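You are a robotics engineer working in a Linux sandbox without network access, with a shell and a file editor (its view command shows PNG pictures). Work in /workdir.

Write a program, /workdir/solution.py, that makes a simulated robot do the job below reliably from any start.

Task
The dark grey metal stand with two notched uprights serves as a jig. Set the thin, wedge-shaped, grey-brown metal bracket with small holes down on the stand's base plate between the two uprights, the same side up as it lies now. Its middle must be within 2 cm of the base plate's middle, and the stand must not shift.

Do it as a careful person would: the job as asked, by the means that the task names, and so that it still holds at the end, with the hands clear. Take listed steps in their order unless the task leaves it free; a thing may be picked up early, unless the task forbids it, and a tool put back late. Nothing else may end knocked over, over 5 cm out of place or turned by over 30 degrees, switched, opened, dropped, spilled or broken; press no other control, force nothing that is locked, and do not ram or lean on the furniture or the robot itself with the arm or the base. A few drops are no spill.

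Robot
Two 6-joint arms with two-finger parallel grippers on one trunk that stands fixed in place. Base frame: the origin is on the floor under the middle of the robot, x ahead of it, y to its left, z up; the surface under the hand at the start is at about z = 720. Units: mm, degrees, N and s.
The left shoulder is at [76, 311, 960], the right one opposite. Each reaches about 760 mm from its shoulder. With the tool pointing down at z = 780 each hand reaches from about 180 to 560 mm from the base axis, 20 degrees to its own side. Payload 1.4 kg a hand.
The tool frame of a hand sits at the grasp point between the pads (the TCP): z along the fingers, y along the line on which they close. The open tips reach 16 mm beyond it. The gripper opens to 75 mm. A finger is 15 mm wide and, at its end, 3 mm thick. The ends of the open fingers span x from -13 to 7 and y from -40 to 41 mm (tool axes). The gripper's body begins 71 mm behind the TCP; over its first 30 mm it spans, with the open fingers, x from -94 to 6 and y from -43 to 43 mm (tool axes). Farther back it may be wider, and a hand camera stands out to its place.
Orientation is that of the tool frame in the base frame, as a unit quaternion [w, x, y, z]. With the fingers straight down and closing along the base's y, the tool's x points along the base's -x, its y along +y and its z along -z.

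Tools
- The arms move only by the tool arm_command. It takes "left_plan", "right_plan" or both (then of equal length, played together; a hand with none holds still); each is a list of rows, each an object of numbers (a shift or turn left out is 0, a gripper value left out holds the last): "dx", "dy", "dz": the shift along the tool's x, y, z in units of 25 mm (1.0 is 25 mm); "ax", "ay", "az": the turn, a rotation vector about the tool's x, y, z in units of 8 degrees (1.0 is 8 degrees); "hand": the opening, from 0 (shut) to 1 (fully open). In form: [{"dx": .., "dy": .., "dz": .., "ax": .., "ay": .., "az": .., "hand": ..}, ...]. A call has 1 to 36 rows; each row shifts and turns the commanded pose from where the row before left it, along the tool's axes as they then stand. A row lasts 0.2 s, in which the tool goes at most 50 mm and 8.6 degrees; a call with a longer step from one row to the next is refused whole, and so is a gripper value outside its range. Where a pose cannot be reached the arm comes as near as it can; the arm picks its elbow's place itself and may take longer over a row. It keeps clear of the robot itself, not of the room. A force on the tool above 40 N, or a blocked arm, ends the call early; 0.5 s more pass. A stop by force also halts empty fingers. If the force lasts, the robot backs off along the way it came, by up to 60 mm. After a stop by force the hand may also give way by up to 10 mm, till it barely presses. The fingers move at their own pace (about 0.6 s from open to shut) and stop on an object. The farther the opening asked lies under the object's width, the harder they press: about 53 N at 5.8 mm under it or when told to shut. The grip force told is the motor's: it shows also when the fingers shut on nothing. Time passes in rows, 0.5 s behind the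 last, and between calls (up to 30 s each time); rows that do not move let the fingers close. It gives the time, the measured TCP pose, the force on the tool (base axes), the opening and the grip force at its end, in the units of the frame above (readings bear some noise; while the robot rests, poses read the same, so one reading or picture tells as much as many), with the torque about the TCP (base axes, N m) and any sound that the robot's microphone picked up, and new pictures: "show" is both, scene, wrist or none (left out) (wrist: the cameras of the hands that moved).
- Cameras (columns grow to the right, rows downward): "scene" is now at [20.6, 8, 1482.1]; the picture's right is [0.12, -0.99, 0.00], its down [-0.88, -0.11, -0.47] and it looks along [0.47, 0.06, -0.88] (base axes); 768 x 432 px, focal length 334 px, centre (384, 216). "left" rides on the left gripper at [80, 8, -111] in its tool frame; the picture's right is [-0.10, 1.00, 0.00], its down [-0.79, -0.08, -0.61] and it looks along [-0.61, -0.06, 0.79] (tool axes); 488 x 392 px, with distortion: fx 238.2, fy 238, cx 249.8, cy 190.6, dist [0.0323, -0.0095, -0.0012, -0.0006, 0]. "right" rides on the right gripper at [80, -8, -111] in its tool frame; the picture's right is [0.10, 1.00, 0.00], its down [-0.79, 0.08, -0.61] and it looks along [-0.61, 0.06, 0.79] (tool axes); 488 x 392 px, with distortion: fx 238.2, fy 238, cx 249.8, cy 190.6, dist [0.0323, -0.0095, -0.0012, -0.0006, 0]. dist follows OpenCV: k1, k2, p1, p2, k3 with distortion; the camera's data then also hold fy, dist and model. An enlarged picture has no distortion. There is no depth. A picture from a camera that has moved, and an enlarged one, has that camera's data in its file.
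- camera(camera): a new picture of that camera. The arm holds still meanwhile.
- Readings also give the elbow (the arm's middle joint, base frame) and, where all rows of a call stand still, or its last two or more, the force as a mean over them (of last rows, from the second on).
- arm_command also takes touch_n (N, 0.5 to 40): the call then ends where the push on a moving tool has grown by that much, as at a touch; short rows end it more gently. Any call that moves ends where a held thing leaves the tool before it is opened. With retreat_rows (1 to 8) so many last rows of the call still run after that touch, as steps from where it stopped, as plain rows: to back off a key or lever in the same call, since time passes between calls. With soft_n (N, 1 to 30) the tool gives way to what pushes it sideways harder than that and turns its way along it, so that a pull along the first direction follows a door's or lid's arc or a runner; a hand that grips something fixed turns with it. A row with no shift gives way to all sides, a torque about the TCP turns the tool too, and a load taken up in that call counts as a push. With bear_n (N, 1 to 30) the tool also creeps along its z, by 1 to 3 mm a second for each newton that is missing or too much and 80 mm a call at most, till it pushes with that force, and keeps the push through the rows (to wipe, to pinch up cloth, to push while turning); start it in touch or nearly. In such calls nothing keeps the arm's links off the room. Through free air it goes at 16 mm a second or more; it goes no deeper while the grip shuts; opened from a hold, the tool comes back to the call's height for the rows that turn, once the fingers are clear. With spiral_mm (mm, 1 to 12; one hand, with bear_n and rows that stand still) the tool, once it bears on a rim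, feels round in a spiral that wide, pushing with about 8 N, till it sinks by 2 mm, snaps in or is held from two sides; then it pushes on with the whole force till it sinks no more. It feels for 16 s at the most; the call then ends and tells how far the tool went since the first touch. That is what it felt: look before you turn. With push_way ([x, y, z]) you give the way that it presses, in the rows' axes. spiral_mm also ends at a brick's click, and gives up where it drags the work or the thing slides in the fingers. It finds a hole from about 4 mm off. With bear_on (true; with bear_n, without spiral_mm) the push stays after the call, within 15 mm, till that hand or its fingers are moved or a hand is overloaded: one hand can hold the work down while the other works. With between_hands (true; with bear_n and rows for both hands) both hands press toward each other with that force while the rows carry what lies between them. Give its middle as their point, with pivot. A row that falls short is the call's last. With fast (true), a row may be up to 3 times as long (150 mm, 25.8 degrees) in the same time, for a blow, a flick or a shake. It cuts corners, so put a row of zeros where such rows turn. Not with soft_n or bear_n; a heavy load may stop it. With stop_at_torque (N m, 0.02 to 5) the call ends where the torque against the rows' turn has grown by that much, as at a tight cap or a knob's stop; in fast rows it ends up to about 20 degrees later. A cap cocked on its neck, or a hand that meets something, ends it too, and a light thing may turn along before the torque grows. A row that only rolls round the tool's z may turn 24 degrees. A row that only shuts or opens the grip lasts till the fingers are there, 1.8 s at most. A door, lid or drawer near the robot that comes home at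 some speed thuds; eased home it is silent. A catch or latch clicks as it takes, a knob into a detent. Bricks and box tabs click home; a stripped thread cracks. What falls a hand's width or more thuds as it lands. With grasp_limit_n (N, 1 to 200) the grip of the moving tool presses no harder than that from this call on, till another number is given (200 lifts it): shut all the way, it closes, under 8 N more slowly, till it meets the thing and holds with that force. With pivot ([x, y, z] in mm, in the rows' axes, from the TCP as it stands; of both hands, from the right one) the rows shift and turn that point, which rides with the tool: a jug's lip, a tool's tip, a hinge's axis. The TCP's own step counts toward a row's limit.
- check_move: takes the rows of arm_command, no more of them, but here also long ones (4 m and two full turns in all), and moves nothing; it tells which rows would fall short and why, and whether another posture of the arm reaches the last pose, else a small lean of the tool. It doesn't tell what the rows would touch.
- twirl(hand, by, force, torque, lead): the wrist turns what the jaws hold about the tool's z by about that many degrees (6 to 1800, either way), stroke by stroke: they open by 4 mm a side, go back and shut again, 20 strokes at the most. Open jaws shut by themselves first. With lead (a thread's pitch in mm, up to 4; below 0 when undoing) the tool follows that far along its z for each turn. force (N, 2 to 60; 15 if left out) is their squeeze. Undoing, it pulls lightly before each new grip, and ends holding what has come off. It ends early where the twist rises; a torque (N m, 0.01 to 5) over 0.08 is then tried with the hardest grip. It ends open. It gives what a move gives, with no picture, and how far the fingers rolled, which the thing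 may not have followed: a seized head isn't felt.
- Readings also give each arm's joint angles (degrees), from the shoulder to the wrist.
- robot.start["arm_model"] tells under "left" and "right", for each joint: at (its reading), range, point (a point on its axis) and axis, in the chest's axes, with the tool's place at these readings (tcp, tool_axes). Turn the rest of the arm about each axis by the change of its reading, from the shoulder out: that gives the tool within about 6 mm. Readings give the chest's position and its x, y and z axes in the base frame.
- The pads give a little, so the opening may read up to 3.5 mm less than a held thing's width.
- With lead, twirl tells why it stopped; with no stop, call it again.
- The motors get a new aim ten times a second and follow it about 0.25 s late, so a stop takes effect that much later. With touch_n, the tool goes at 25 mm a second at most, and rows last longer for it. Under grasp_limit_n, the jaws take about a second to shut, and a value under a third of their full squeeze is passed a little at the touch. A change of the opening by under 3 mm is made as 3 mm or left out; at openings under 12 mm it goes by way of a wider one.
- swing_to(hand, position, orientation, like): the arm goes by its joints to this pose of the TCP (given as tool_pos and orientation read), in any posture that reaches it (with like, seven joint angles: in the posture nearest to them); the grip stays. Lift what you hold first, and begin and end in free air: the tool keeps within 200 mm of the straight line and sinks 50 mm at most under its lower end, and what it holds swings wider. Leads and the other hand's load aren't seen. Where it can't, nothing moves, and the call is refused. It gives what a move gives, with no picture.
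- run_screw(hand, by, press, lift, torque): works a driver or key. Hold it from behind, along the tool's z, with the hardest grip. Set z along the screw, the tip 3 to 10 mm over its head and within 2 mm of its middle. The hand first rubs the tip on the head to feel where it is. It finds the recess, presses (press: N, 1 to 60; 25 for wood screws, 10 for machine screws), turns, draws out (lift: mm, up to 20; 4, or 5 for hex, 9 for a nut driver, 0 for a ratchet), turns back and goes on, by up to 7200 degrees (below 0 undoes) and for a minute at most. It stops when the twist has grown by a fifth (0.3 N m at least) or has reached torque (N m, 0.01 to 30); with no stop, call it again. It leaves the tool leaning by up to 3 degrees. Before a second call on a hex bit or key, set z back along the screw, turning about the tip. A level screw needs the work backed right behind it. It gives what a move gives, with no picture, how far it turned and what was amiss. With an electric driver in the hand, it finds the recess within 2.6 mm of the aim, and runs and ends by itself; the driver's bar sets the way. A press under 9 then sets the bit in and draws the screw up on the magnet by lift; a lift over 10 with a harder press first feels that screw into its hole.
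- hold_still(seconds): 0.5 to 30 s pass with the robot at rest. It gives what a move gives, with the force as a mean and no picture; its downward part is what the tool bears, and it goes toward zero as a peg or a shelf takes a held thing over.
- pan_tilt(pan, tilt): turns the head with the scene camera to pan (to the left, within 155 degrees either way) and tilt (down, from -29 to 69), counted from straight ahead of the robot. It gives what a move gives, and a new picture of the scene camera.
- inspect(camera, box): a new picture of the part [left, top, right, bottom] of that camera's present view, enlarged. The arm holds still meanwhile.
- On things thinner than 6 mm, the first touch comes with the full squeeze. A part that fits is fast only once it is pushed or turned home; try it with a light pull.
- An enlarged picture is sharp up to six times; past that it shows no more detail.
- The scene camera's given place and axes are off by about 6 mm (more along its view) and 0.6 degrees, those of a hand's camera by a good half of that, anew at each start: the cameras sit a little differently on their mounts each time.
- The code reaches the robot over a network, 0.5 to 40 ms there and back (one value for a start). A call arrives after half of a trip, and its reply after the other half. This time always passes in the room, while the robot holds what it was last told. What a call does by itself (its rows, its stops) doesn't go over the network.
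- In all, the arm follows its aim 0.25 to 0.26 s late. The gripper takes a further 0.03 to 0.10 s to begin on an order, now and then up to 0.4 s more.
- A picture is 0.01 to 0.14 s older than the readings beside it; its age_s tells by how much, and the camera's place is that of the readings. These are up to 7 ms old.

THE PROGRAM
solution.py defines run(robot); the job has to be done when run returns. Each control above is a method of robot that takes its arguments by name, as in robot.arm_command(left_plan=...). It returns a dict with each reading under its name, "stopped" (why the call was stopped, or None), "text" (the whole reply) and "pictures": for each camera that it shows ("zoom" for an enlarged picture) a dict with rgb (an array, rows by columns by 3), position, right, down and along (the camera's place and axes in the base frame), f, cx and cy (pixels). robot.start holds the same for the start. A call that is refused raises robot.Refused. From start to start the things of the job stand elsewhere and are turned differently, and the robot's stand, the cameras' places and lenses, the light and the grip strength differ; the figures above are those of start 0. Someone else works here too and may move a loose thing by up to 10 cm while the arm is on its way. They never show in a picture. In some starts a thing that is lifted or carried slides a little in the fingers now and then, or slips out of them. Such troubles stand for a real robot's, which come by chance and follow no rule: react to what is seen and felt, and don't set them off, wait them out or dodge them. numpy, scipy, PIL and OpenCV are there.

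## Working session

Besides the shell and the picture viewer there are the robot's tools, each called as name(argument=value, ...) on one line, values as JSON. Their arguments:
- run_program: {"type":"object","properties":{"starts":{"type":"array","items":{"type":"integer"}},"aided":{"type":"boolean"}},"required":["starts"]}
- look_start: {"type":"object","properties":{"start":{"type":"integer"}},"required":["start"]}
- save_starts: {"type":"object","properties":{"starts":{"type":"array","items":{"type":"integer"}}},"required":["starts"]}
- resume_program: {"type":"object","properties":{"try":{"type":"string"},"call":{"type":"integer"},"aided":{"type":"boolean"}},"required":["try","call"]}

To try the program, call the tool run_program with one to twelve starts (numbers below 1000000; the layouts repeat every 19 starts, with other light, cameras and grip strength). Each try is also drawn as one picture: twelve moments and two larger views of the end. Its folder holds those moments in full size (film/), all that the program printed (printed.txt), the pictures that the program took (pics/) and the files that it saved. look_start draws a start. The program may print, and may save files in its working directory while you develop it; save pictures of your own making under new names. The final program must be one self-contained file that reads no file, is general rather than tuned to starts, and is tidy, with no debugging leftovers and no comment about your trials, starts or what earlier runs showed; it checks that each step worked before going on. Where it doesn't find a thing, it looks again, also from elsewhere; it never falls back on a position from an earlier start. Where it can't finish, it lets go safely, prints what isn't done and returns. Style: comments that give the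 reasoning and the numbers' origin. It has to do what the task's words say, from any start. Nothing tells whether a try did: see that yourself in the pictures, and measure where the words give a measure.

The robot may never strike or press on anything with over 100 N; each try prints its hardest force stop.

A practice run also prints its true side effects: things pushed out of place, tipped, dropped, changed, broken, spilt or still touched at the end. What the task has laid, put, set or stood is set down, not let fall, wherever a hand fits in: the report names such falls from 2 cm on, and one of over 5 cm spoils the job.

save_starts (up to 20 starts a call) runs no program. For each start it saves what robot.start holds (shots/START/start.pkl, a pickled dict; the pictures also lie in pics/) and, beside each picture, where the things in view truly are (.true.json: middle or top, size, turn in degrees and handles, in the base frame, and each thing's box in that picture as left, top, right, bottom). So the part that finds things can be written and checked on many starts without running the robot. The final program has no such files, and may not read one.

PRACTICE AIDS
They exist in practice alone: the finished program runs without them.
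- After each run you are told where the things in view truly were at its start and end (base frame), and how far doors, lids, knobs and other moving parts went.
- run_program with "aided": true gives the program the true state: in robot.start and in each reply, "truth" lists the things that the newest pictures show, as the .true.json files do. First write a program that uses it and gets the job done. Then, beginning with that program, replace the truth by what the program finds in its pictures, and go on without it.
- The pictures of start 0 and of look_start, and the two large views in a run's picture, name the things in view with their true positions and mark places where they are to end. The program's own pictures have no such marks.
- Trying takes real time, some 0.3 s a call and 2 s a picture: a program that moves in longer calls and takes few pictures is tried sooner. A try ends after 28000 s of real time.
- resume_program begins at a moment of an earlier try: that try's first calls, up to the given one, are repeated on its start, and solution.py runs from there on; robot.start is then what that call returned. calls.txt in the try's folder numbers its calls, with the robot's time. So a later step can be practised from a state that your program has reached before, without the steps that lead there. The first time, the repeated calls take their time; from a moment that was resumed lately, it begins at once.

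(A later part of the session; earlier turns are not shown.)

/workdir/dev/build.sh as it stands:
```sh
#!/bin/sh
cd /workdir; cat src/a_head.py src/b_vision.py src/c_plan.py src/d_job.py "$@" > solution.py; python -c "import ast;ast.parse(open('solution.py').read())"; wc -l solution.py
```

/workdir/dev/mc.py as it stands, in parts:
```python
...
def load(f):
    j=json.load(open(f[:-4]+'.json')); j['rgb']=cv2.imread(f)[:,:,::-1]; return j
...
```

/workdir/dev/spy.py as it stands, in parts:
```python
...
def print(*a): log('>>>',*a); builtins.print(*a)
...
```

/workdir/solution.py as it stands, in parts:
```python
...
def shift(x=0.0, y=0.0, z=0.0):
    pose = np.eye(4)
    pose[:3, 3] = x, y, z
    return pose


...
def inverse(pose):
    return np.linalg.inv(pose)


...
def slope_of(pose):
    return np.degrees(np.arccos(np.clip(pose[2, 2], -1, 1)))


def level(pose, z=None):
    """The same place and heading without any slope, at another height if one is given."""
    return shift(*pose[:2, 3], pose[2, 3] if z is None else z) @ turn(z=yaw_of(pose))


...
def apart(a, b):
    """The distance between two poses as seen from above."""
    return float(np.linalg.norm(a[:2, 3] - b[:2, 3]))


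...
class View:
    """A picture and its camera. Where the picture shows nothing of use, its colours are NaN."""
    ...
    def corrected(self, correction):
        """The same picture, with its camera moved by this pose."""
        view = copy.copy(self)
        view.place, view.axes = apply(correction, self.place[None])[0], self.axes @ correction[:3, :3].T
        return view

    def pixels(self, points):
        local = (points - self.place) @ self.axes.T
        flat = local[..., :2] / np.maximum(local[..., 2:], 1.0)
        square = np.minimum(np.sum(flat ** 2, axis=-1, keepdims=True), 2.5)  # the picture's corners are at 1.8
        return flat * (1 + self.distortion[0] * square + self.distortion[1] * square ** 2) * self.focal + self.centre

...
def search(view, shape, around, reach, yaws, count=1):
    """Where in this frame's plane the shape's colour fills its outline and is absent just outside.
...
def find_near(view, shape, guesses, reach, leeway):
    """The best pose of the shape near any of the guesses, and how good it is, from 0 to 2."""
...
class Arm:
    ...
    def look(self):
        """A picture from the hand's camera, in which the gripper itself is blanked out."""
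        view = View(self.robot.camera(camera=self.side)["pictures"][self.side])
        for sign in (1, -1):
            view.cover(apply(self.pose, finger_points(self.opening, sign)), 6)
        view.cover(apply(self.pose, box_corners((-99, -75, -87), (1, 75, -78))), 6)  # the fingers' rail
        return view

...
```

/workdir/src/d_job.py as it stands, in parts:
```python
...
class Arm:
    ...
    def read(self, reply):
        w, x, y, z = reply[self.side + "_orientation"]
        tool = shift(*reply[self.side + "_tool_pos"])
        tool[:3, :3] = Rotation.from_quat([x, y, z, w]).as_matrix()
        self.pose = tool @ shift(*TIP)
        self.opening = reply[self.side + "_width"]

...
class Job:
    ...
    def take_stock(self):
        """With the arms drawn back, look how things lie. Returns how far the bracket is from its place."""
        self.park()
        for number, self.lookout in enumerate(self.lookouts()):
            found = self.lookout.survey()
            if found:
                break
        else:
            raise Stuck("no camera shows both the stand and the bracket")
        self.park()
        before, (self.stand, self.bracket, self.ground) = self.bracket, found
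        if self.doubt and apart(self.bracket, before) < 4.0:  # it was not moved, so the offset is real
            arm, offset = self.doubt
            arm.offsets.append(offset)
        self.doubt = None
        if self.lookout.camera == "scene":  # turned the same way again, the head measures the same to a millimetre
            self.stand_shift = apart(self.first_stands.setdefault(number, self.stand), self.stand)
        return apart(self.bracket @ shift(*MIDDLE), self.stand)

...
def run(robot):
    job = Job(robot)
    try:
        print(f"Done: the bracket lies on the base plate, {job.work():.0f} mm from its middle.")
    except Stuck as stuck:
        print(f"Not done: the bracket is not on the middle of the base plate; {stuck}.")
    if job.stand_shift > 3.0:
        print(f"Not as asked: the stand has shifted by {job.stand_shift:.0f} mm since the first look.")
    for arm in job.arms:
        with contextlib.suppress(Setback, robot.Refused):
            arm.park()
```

```bash
cd /workdir && cat > dev/restand.py <<'E'
"""Replay the head's stand fits of past runs: first look against last look."""
import sys,glob,json,os,importlib.util,numpy as np
from PIL import Image
spec=importlib.util.spec_from_file_location('S','/workdir/solution.py');S=importlib.util.module_from_spec(spec);spec.loader.exec_module(S)
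def pic(p):
    d=json.load(open(p[:-4]+'.json'));d['rgb']=np.array(Image.open(p).convert('RGB'));return d
def stand_of(files,i):
    whole=S.View(pic(files[i]));over=S.View(pic(files[i+1]));z=S.View(pic(files[i+2]))
    sc,g=S.search(over,S.PLATE,S.WORK_AREA,S.WORK_REACH-50,np.arange(0,360,8),count=3)[0]
    g=S.level(g,720.)
    raw,m=S.find_near(z,S.PLATE,[g],16.,S.HEAD_LEEWAY)
    lev=S.level(raw,720.)@S.inverse(raw)
    cor=S.shift(*(whole.place-whole.corrected(lev).place)[:2])@lev
    return raw,cor@raw,m,whole
def one(d):
    files=sorted(glob.glob(d+'/pics/*.png'))
    idx=[i for i,f in enumerate(files) if f.endswith('_scene.png') and not os.path.basename(f).startswith('000')]
    out=[stand_of(files,i) for i in idx]
    return d,out
if __name__=='__main__':
    from multiprocessing import Pool
    with Pool(4) as p:
        for d,out in p.map(one,sys.argv[1:]):
            r0,c0,m0,w0=out[0]
            print(os.path.basename(d),' | '.join(f"cor {S.apart(c0,c):.1f} raw {S.apart(r0,r):.1f} dz {r[2,3]-r0[2,3]:.1f} sl {S.slope_of(r):.2f} m {m:.2f} px {np.linalg.norm(w.pixels(r[None,:3,3])-w0.pixels(r0[None,:3,3])):.2f}" for r,c,m,w in out[1:]))
E
python dev/restand.py runs/033_* runs/034_*
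```

```text
Traceback (most recent call last):
  File "/workdir/dev/restand.py", line 23, in <module>
    for d,out in p.map(one,sys.argv[1:]):
                 ~~~~~^^^^^^^^^^^^^^^^^^
multiprocessing.pool.MaybeEncodingError: Error sending result: '[('runs/033_start549626', [(array([[-7.03444390e-01,  7.10750011e-01,  6.42386609e-04,
         3.86111945e+02],
       [-7.10744501e-01, -7.03442013e-01,  3.40428934e-03,
        -1.74498401e+02],
       [ 2.87148041e-03,  1.93815549e-03,  9.99993999e-01,
         7.08018294e+02],
       [ 0.00000000e+00,  0.00000000e+00,  0.00000000e+00,
         1.00000000e+00]]), array([[-7.03447290e-01,  7.10747431e-01, -1.46250377e-18,
         3.86610384e+02],
       [-7.10747431e-01, -7.03447290e-01, -1.14106110e-18,
        -1.71855429e+02],
       [ 6.24268744e-19,  1.89057734e-19,  1.00000000e+00,
         7.20000000e+02],
       [ 0.00000000e+00,  0.00000000e+00,  0.00000000e+00,
         1.00000000e+00]]), np.float64(1.7058571143583818), <S.View object at 0x7fe155a2d940>), (array([[-7.03077508e-01,  7.11113193e-01,  2.13342092e-04,
         3.86091529e+02],
       [-7.11108842e-01, -7.03074196e-01,  3.30009021e-03,
        -1.74515668e+02],
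       [ 2.49673300e-03,  2.16850975e-03,  9.99994532e-01,
         7.07998106e+02],
       [ 0.00000000e+00,  0.00000000e+00,  0.00000000e+00,
         1.00000000e+00]]), array([[-7.03079699e-01,  7.11111058e-01,  2.08923631e-19,
         3.86256778e+02],
       [-7.11111058e-01, -7.03079699e-01, -2.45573900e-19,
        -1.71953301e+02],
       [ 3.68401855e-19,  3.70101759e-19,  1.00000000e+00,
         7.20000000e+02],
       [ 0.00000000e+00,  0.00000000e+00,  0.00000000e+00,
         1.00000000e+00]]), np.float64(1.4864294528961182), <S.View object at 0x7fe1557ae190>)]), ('runs/033_start636731', [(array([[-7.04852826e-01,  7.09330855e-01,  5.67737964e-03,
         5.89297356e+02],
       [-7.09349357e-01, -7.04853659e-01, -2.19289945e-03,
        -8.41834255e+01],
       [ 2.44623058e-03, -5.57291697e-03,  9.99981479e-01,
         7.08073651e+02],
       [ 0.00000000e+00,  0.00000000e+00,  0.00000000e+00,
         1.00000000e+00]]), array([[-7.04854935e-01,  7.09351479e-01,  5.24599919e-19,
         5.93696936e+02],
       [-7.09351479e-01, -7.04854935e-01,  4.65175121e-19,
        -8.58786613e+01],
       [-2.96542893e-19, -1.10986799e-18,  1.00000000e+00,
         7.20000000e+02],
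       [ 0.00000000e+00,  0.00000000e+00,  0.00000000e+00,
         1.00000000e+00]]), np.float64(1.6150076606056907), <S.View object at 0x7fe15635be50>), (array([[-7.04797903e-01,  7.09384277e-01,  5.81923411e-03,
         5.89344236e+02],
       [-7.09403718e-01, -7.04798770e-01, -2.24899042e-03,
        -8.41769131e+01],
       [ 2.50599060e-03, -5.71327005e-03,  9.99980539e-01,
         7.08024633e+02],
       [ 0.00000000e+00,  0.00000000e+00,  0.00000000e+00,
         1.00000000e+00]]), array([[-7.04800116e-01,  7.09405946e-01, -1.18980209e-18,
         5.93853797e+02],
       [-7.09405946e-01, -7.04800116e-01, -7.74803368e-19,
        -8.59154280e+01],
       [-8.44368026e-19, -6.83403480e-19,  1.00000000e+00,
         7.20000000e+02],
       [ 0.00000000e+00,  0.00000000e+00,  0.00000000e+00,
         1.00000000e+00]]), np.float64(1.6148524501106956), <S.View object at 0x7fe155810e50>), (array([[-7.04799133e-01,  7.09383812e-01,  5.72619473e-03,
         5.89360749e+02],
       [-7.09402518e-01, -7.04800241e-01, -2.16519589e-03,
        -8.41719323e+01],
       [ 2.49986851e-03, -5.58820515e-03,  9.99981261e-01,
         7.08008052e+02],
       [ 0.00000000e+00,  0.00000000e+00,  0.00000000e+00,
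         1.00000000e+00]]), array([[-7.04801335e-01,  7.09404735e-01, -5.05482497e-20,
         5.93798470e+02],
       [-7.09404735e-01, -7.04801335e-01,  3.94904981e-19,
        -8.58457201e+01],
       [ 4.11558229e-20,  1.22345537e-18,  1.00000000e+00,
         7.20000000e+02],
       [ 0.00000000e+00,  0.00000000e+00,  0.00000000e+00,
         1.00000000e+00]]), np.float64(1.4010300744663584), <S.View object at 0x7fe15582c1d0>)])]'. Reason: 'PicklingError("Can't pickle <class 'S.View'>: import of module 'S' failed")'
```

```bash
cd /workdir && sed -i "s/spec.loader.exec_module(S)/sys.modules['S']=S;spec.loader.exec_module(S)/" dev/restand.py && python dev/restand.py runs/033_* runs/034_* 2>&1 | cut -c1-260
```

```text
033_start368240 cor 0.3 raw 0.1 dz -0.2 sl 0.02 m 1.74 px 0.04 | cor 0.1 raw 0.1 dz 0.1 sl 0.03 m 1.52 px 0.05
033_start416796 cor 0.3 raw 0.1 dz -0.1 sl 0.57 m 1.70 px 0.05 | cor 0.2 raw 0.2 dz 0.2 sl 0.57 m 1.50 px 0.03
033_start549626 cor 0.4 raw 0.0 dz -0.0 sl 0.19 m 1.49 px 0.09
033_start636731 cor 0.2 raw 0.0 dz -0.0 sl 0.36 m 1.61 px 0.06 | cor 0.1 raw 0.1 dz -0.1 sl 0.35 m 1.40 px 0.06
033_start664301 cor 0.5 raw 0.0 dz 0.1 sl 0.18 m 1.50 px 0.01
033_start710842 cor 0.7 raw 0.1 dz -0.1 sl 0.55 m 1.48 px 0.01
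033_start775542 cor 0.2 raw 0.0 dz -0.0 sl 0.13 m 1.75 px 0.01 | cor 0.1 raw 0.0 dz 0.0 sl 0.12 m 1.75 px 0.02 | cor 0.1 raw 0.0 dz 0.0 sl 0.13 m 1.75 px 0.01 | cor 0.2 raw 0.1 dz 0.1 sl 0.14 m 1.75 px 0.02 | cor 0.2 raw 0.0 dz 0.0 sl 0.13 m 1.53 px 0.01
033_start84494 cor 0.2 raw 0.1 dz -0.1 sl 0.30 m 1.72 px 0.02 | cor 0.1 raw 0.0 dz 0.0 sl 0.30 m 1.72 px 0.02 | cor 0.4 raw 0.1 dz 0.1 sl 0.32 m 1.51 px 0.02
033_start862260 cor 0.3 raw 0.0 dz 0.1 sl 0.22 m 1.73 px 0.00 | cor 0.6 raw 0.1 dz 0.1 sl 0.23 m 1.54 px 0.01
033_start935267 cor 0.4 raw 0.2 dz 0.2 sl 0.04 m 1.71 px 0.03 | cor 0.4 raw 0.1 dz 0.1 sl 0.04 m 1.71 px 0.02 | cor 0.8 raw 0.3 dz -0.4 sl 0.07 m 1.49 px 0.01 | cor 1.0 raw 0.4 dz -0.5 sl 0.09 m 1.50 px 0.02
033_start944268 cor 0.3 raw 0.1 dz -0.1 sl 0.08 m 1.48 px 0.01
033_start971261 cor 0.6 raw 0.0 dz 0.2 sl 0.10 m 1.75 px 0.00 | cor 0.1 raw 0.1 dz 0.1 sl 0.11 m 1.53 px 0.02
034_start101468 cor 0.5 raw 0.2 dz 0.4 sl 0.50 m 1.46 px 0.09
034_start165006 cor 0.1 raw 0.0 dz 0.0 sl 0.32 m 1.45 px 0.02
034_start172373 cor 0.6 raw 0.1 dz -0.1 sl 0.12 m 1.67 px 0.07 | cor 0.5 raw 0.2 dz -0.2 sl 0.14 m 1.47 px 0.07
034_start284673 cor 0.1 raw 0.0 dz -0.0 sl 0.41 m 1.63 px 0.02 | cor 0.2 raw 0.1 dz -0.1 sl 0.41 m 1.63 px 0.01 | cor 0.0 raw 0.1 dz -0.1 sl 0.41 m 1.41 px 0.01 | cor 0.4 raw 0.2 dz -0.2 sl 0.44 m 1.41 px 0.01
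034_start324833 cor 0.1 raw 0.2 dz -0.4 sl 0.19 m 1.71 px 0.02 | cor 1.2 raw 0.7 dz -1.1 sl 0.29 m 1.52 px 0.07
034_start373196 cor 0.3 raw 0.1 dz 0.2 sl 0.40 m 1.73 px 0.04 | cor 0.5 raw 0.0 dz -0.0 sl 0.38 m 1.52 px 0.04
034_start416610 cor 0.4 raw 0.0 dz -0.1 sl 0.43 m 1.49 px 0.07
034_start474559 cor 0.5 raw 0.0 dz 0.0 sl 0.33 m 1.65 px 0.06 | cor 0.3 raw 0.1 dz 0.2 sl 0.32 m 1.65 px 0.06 | cor 0.3 raw 0.1 dz 0.2 sl 0.32 m 1.44 px 0.07
034_start832750 cor 0.2 raw 0.1 dz -0.1 sl 0.03 m 1.66 px 0.06 | cor 0.3 raw 0.1 dz -0.2 sl 0.05 m 1.44 px 0.06
034_start867422 cor 0.4 raw 0.4 dz 0.6 sl 0.48 m 1.58 px 0.05 | cor 0.2 raw 0.3 dz 0.4 sl 0.47 m 1.59 px 0.03 | cor 1.0 raw 0.1 dz -0.1 sl 0.42 m 1.38 px 0.05
034_start88750 cor 0.1 raw 0.1 dz -0.1 sl 0.18 m 1.70 px 0.03 | cor 0.3 raw 0.0 dz -0.1 sl 0.19 m 1.70 px 0.02 | cor 0.5 raw 0.1 dz -0.2 sl 0.21 m 1.51 px 0.03
034_start952667 cor 2.2 raw 0.5 dz 0.8 sl 0.09 m 1.66 px 0.06 | cor 3.6 raw 0.5 dz 0.7 sl 0.10 m 1.41 px 0.10
```

```bash
cd /workdir && cp src/d_job.py old/d_job_run034.py && python - <<'E'
p='src/d_job.py';s=open(p).read()
a='''        if self.lookout.camera == "scene":  # turned the same way again, the head measures the same to a millimetre
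            self.stand_shift = apart(self.first_stands.setdefault(number, self.stand), self.stand)
'''
b='''        # Turned the same way again, the head measures the same to a millimetre. The levelling would
        # spoil that, as it swings the view about the distant camera, so it is left out here.
        if self.lookout.camera == "scene":
            stand = inverse(self.lookout.correction) @ self.stand
            self.stand_shift = apart(self.first_stands.setdefault(number, stand), stand)
'''
assert a in s
s=s.replace(a,b)
a='''    if job.stand_shift > 3.0:
'''
b='''    if job.stand_shift > 3.0:  # well over the error of measuring
'''
assert a in s
s=s.replace(a,b)
open(p,'w').write(s)
E
dev/build.sh; awk 'length>120' solution.py; cat src/c_plan.py
```

```text
972 solution.py


# ------------------------------------------------------------------------------------- planning

# grip is the hand's pose in the bracket's frame. care, from 1 down, scales the margins of a plan.
Pinch = namedtuple("Pinch", "arm grip route")
Slide = namedtuple("Slide", "arm grip way")

BRACKET_POINTS = np.array([[*(a + (b - a) * s), 0.0] for s in np.arange(12) / 12
                           for a, b in zip(BRACKET_OUTLINE, np.roll(BRACKET_OUTLINE, -1, axis=0))])
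UPRIGHT_POINTS = np.array([[x, y, z] for low, high in map(upright_box, (1, -1)) for x in (low[0], high[0])
                           for y in np.linspace(low[1], high[1], 7) for z in (high[2], high[2] - 20.0)])
# The gripper's body as specified, and as much again behind that for its motor.
BODY_BOX = np.array([[-94.0, -43.0, -131.0], [6.0, 43.0, -71.0]]) - TIP
BODY_POINTS = np.array([[x, y, -71.0] for x in np.linspace(-94, 6, 6) for y in np.linspace(-43, 43, 5)]) - TIP
CAMERA_RADIUS = 22.0  # its housing is a cube of 27 mm, with its middle 13 mm behind the lens
EASY_TILT = 18.0      # the middle of what the wrist and the hand's camera allow
STEP = 15.0           # ways are checked at least this often


def camera_middle(arm):
    return np.array([[88.0, 9.0 * arm.sign, -121.0]]) - TIP


def spare_reach(arm, hands):
    """How far each of these hand poses is from the arm's limits, in mm; below 0 it is beyond them.

    The lengths are those of robot.start["arm_model"]. All joints up to the wrist lie in one upright
    plane through the shoulder, so their angles follow from the place of the wrist.
    """
    upper_arm, forearm, forearm_bend, wrist_link = 264.0, 252.3, 13.8, 74.0
    hands = shift(*arm.offset()) @ hands
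    x, y, z = hands[:, :3, 0], hands[:, :3, 1], hands[:, :3, 2]
    wrist = hands[:, :3, 3] - (44.0 + TIP[0]) * x - (166.3 + TIP[2]) * z - [60.0, 300.0 * arm.sign, 960.0]
    radius = np.hypot(wrist[:, 0], wrist[:, 1])
    out = wrist * [1, 1, 0] / radius[:, None]
    across = np.cross([0, 0, 1], out)
    link = np.arctan2(z[:, 2], np.sum(z * out, axis=1))
    ahead, up = radius - 20.0 - wrist_link * np.cos(link), wrist[:, 2] - wrist_link * np.sin(link)
    span = np.hypot(ahead, up)
    bend = np.arccos(np.clip((forearm ** 2 + span ** 2 - upper_arm ** 2) / (2 * forearm * span), -1, 1))
    pitch = np.degrees(np.arctan2(up, ahead) - bend - link) - forearm_bend
    roll = np.degrees(np.arctan2(np.sum(x * across, axis=1), np.sum(y * across, axis=1)))
    camera = apply(hands, camera_middle(arm))[:, 0]
    off_platform = np.maximum(camera[:, 0] - 170.0, camera[:, 2] - 880.0)  # as check_move tells
    per_degree = 4.0  # the hand is about 240 mm long
    return np.min([upper_arm + forearm - span, span - 150.0, per_degree * (88.0 - np.abs(pitch)),
                   per_degree * (118.0 - np.abs(roll)), off_platform], axis=0)


def gap_to_box(points, box):
    """For each set of points, the least distance to the box with this lowest and highest corner."""
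    return np.linalg.norm(points - np.clip(points, *box), axis=-1).min(axis=-1)


def gap_to_uprights(points, stand):
    return np.min([gap_to_box(apply(inverse(stand), points), upright_box(end)) for end in (1, -1)], axis=0)


def gap_to_plate(points, stand):
    """For each set of points, the least distance to the plate as seen from above; over it, below 0."""
    return np.max(np.abs(apply(inverse(stand), points)[..., :2]) - PLATE_BOX[1][:2], axis=-1).min(axis=-1)


def keeps_away(gaps, margin, slope=0.1):
    """Whether a way keeps this margin or, if it starts nearer than that, draws away at this slope."""
    return bool(np.all(gaps >= np.minimum(margin, gaps[0] - 2.0 + slope * STEP * np.arange(len(gaps)))))


def bulky_parts(arm, hands):
    """For each hand pose, points on the underside of the gripper's body and of the camera."""
    return np.concatenate([apply(hands, BODY_POINTS), apply(hands, camera_middle(arm)) - [0, 0, CAMERA_RADIUS]], 1)


def hand_room(arm, hands, opening, stand):
    """For each hand pose, the least of its spare reach and its gaps to the stand and the table."""
    fingers = np.vstack([finger_points(opening, 1), finger_points(opening, -1)])
    to_uprights = np.min([gap_to_uprights(apply(hands, fingers), stand),
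                          gap_to_uprights(apply(hands, camera_middle(arm)), stand) - CAMERA_RADIUS,
                          gap_to_box(apply(inverse(hands) @ stand, UPRIGHT_POINTS), BODY_BOX)], axis=0)
    return np.min([spare_reach(arm, hands),
                   to_uprights - 4.0,  # what the wrist's giving way takes off, however tight the plan
                   bulky_parts(arm, hands)[..., 2].min(axis=-1) - TABLE_Z - PLATE_TOP], axis=0)


def clutter_cost(arm, hands, ground):
    """A price for low parts of the hand over loose things, which stand up to about 50 mm high."""
    parts = bulky_parts(arm, hands)
    return 100.0 * np.any((ground.to_things(parts) < CAMERA_RADIUS) & (parts[..., 2] < TABLE_Z + 60.0))


def repeat_cost(arm, hand):
    """A price for a pose like one that this hand has tried, in vain since the bracket is still there."""
    return sum(max(0.0, 60.0 - apart(hand, tried) - np.linalg.norm(turn_between(hand, tried))) for tried in arm.tried)


def way_up(hand, height=SAFE_HEIGHT):
    """Two poses over this one: straight up at first, then drawn back, as the arm reaches less up there."""
    straight = min(height, 30.0)
    back = 0.4 * (height - straight) * hand[:2, 2] / max(np.linalg.norm(hand[:2, 2]), 0.3)
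    return [shift(z=straight) @ hand, shift(*-back, height) @ hand]


def room_above(arm, hand, opening, stand):
    """The least room on the way up from this hand pose."""
    return hand_room(arm, steps_along([hand, *way_up(hand)], STEP, 8.0), opening, stand).min()


def routes_to_plate(bracket, stand):
    """Ways for the lifted bracket to a pose lengthwise over the plate's middle.

    It is carried lower than the uprights, so it comes in from one side. 90 mm beside the plate's
    middle line, or 160 mm along it, it passes the uprights with some 30 mm to spare.
    """
    start = level(bracket, TABLE_Z + CARRY_HEIGHT)
    x, y, _ = (inverse(stand) @ start)[:3, 3]
    for end in (0.0, 180.0):
        def at(along, aside):
            return stand @ shift(along, aside, CARRY_HEIGHT) @ turn(z=end)
        if abs(x) < 40.0:
            yield [start, at(0, 0)]
        for aside in (90.0, -90.0):
            corner = shift(*at(np.clip(x, -160.0, 160.0), aside)[:3, 3]) @ turn(z=yaw_of(start))
            yield [start, *([] if y / aside > 1 else [corner]), at(0, aside), at(0, 0)]


def free_routes(bracket, stand, ground, care):
    """The routes, each with its steps, that meet nothing and on which a slip would land on the mat."""
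    for route in routes_to_plate(bracket, stand):
        steps = steps_along([*route, shift(z=PLATE_TOP - CARRY_HEIGHT) @ route[-1]], STEP, 8.0)
        outlines = apply(steps, BRACKET_POINTS)
        if (all(ground.to_rim(corner[:3, 3]) >= 25.0 * care for corner in route[1:-1])
                and keeps_away(gap_to_uprights(outlines, stand), 15.0 * care)
                and keeps_away(ground.to_things(outlines).min(axis=1), 12.0 * care)):
            yield route, steps


def plan_pinch(arms, bracket, stand, ground, care):
    """The best way to pinch the bracket and take it to the plate with one hand, or None.

    Tilting the hand along the lip keeps the fingertips level and lengthens the reach. Beyond 35
    degrees the camera comes too near the table.
    """
    tips = apply(bracket @ shift(*PINCH_AT) @ turn(z=LIP_HEADING), box_corners((-12, -17, 0), (12, 17, 0)))
    if gap_to_plate(tips, stand) < 10.0 * care and not over_plate(bracket, stand):
        return None  # a finger that lands on the plate cannot reach down to the lip
    grips = [(tilt, shift(*PINCH_AT) @ hand_down(heading, tilt))
             for heading in (LIP_HEADING, LIP_HEADING - 180.0) for tilt in range(0, 36, 5)]
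    picks = np.array([bracket @ grip for _, grip in grips])
    best, best_cost, routes = None, np.inf, None
    for arm in arms:
        for (tilt, grip), pick, room in zip(grips, picks, hand_room(arm, picks, PINCH_OPENING, stand)):
            if room < 16.0 * care or room_above(arm, pick, PINCH_OPENING, stand) < 10.0 * care:
                continue
            if routes is None:
                routes = list(free_routes(bracket, stand, ground, care))
            for route, steps in routes:
                route_room = hand_room(arm, steps @ grip, RELEASE_OPENING, stand).min()
                cost = (abs(tilt - EASY_TILT) + 0.7 * len(steps) + 2.0 * max(0.0, 35.0 - min(room, route_room))
                        + clutter_cost(arm, pick[None], ground) + repeat_cost(arm, pick))
                if (route_room >= 12.0 * care and cost < best_cost
                        and room_above(arm, steps[-1] @ grip, RELEASE_OPENING, stand) >= 0.0):
                    best, best_cost = Pinch(arm, grip, route), cost
    return best


def sliding_hand(arms, bracket, way, stand, ground, care):
    """The best hand and pose to press on the bracket and draw it along this way, or None."""
    best, best_cost = None, np.inf
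    press = (bracket @ shift(*PRESS_AT))[:3, 3]
    # Tilted by more than 35 degrees, the fingertips slip on the bracket.
    leans = list(itertools.product(range(5, 36, 10), (0, 90, -90)))
    for arm in arms:
        outward = np.degrees(np.arctan2(press[1] - 300.0 * arm.sign, press[0] - 60.0))
        for swing, (tilt, roll) in itertools.product((0, 35, -35, 70, -70), leans):
            cost = abs(tilt - EASY_TILT) + 0.3 * (abs(swing) + abs(roll))
            hand = shift(*press) @ hand_down(outward + swing, tilt, roll)
            if cost >= best_cost or spare_reach(arm, hand[None])[0] < 0.0:
                continue
            end = shift(*way) @ hand
            steps = steps_along([*way_up(hand)[::-1], hand, end, *way_up(end)], STEP, 8.0)
            room = hand_room(arm, steps, 0.0, stand).min()
            cost += 2.0 * max(0.0, 30.0 - room) + clutter_cost(arm, steps, ground) + repeat_cost(arm, hand)
            if room >= 8.0 * care and cost < best_cost:
                best, best_cost = Slide(arm, inverse(bracket) @ hand, way), cost
    return best


def plan_slide(arms, bracket, stand, ground, care, round_corner):
    """The shortest slide over free mat to a place where the bracket is easily pinched, or None.

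    Where the way leads round a corner, this is its first leg. A slide strays by up to 10 mm, so
    what comes after it is planned with wider margins.
    """
    @functools.lru_cache(maxsize=None)
    def is_free(start, end, margin):
        count = int(math.dist(start, end) / STEP) + 2
        outlines = apply(bracket, BRACKET_POINTS) + np.linspace([*start, 0.0], [*end, 0.0], count)[:, None]
        # The bracket turns as it slides, so on a shallow way it would rub on what it lies against.
        return all(keeps_away(gaps, margin, 0.5 * care) and gaps[-1] >= margin
                   for gaps in (gap_to_plate(outlines, stand), ground.to_things(outlines).min(axis=1)))

    @functools.lru_cache(maxsize=None)
    def is_goal(place):
        return plan_pinch(arms, shift(*place) @ bracket, stand, ground, 1.5 * care) is not None

    @functools.lru_cache(maxsize=None)
    def hand_for(start, end):
        return sliding_hand(arms, shift(*start) @ bracket, np.subtract(end, start), stand, ground, care)

    def is_safe(place):
        """Even if it strays by a tenth of the way, the bracket's middle stays well inside the rim."""
        return (ground.to_rim(bracket[:2, 3] + place) - 0.1 * math.hypot(*place) >= 25.0 + 15.0 * care
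                and is_free(place, place, 25.0 * care))

    places = [place for place in itertools.product(range(-340, 341, 20 if round_corner else 10), repeat=2)
              if math.hypot(*place) > 20.0 and is_safe(place)]
    ways = itertools.permutations(places, 2) if round_corner else zip(places, places)
    for corner, goal in sorted(ways, key=lambda way: math.hypot(*way[0]) + math.dist(*way)):
        first = is_free((0, 0), corner, 20.0 * care) and is_goal(goal) and hand_for((0, 0), corner)
        if first and (corner == goal or is_free(corner, goal, 30.0 * care) and hand_for(corner, goal)):
            return first
    return None


def make_plan(arms, bracket, stand, ground):
    """The next step: a pinch if one can be had, else a slide, with margins as wide as can be.

    A way round a corner takes several slides at the end of the arms' reach, so it is tried late.
    """
    on_plate = over_plate(bracket, stand)
    for care, round_corner in ((1.0, False), (0.5, False), (0.35, False), (1.0, True), (0.5, True),
                               (0.15, False), (0.15, True)):
        plan = plan_pinch(arms, bracket, stand, ground, care)
        if plan is None and not on_plate:
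            plan = plan_slide(arms, bracket, stand, ground, care, round_corner)
        if plan:
            return plan
    # With its lip close to an upright, the bracket can only be drawn along the plate.
    return sliding_hand(arms, bracket, (stand - bracket)[:2, 3], stand, ground, care) if on_plate else None
```

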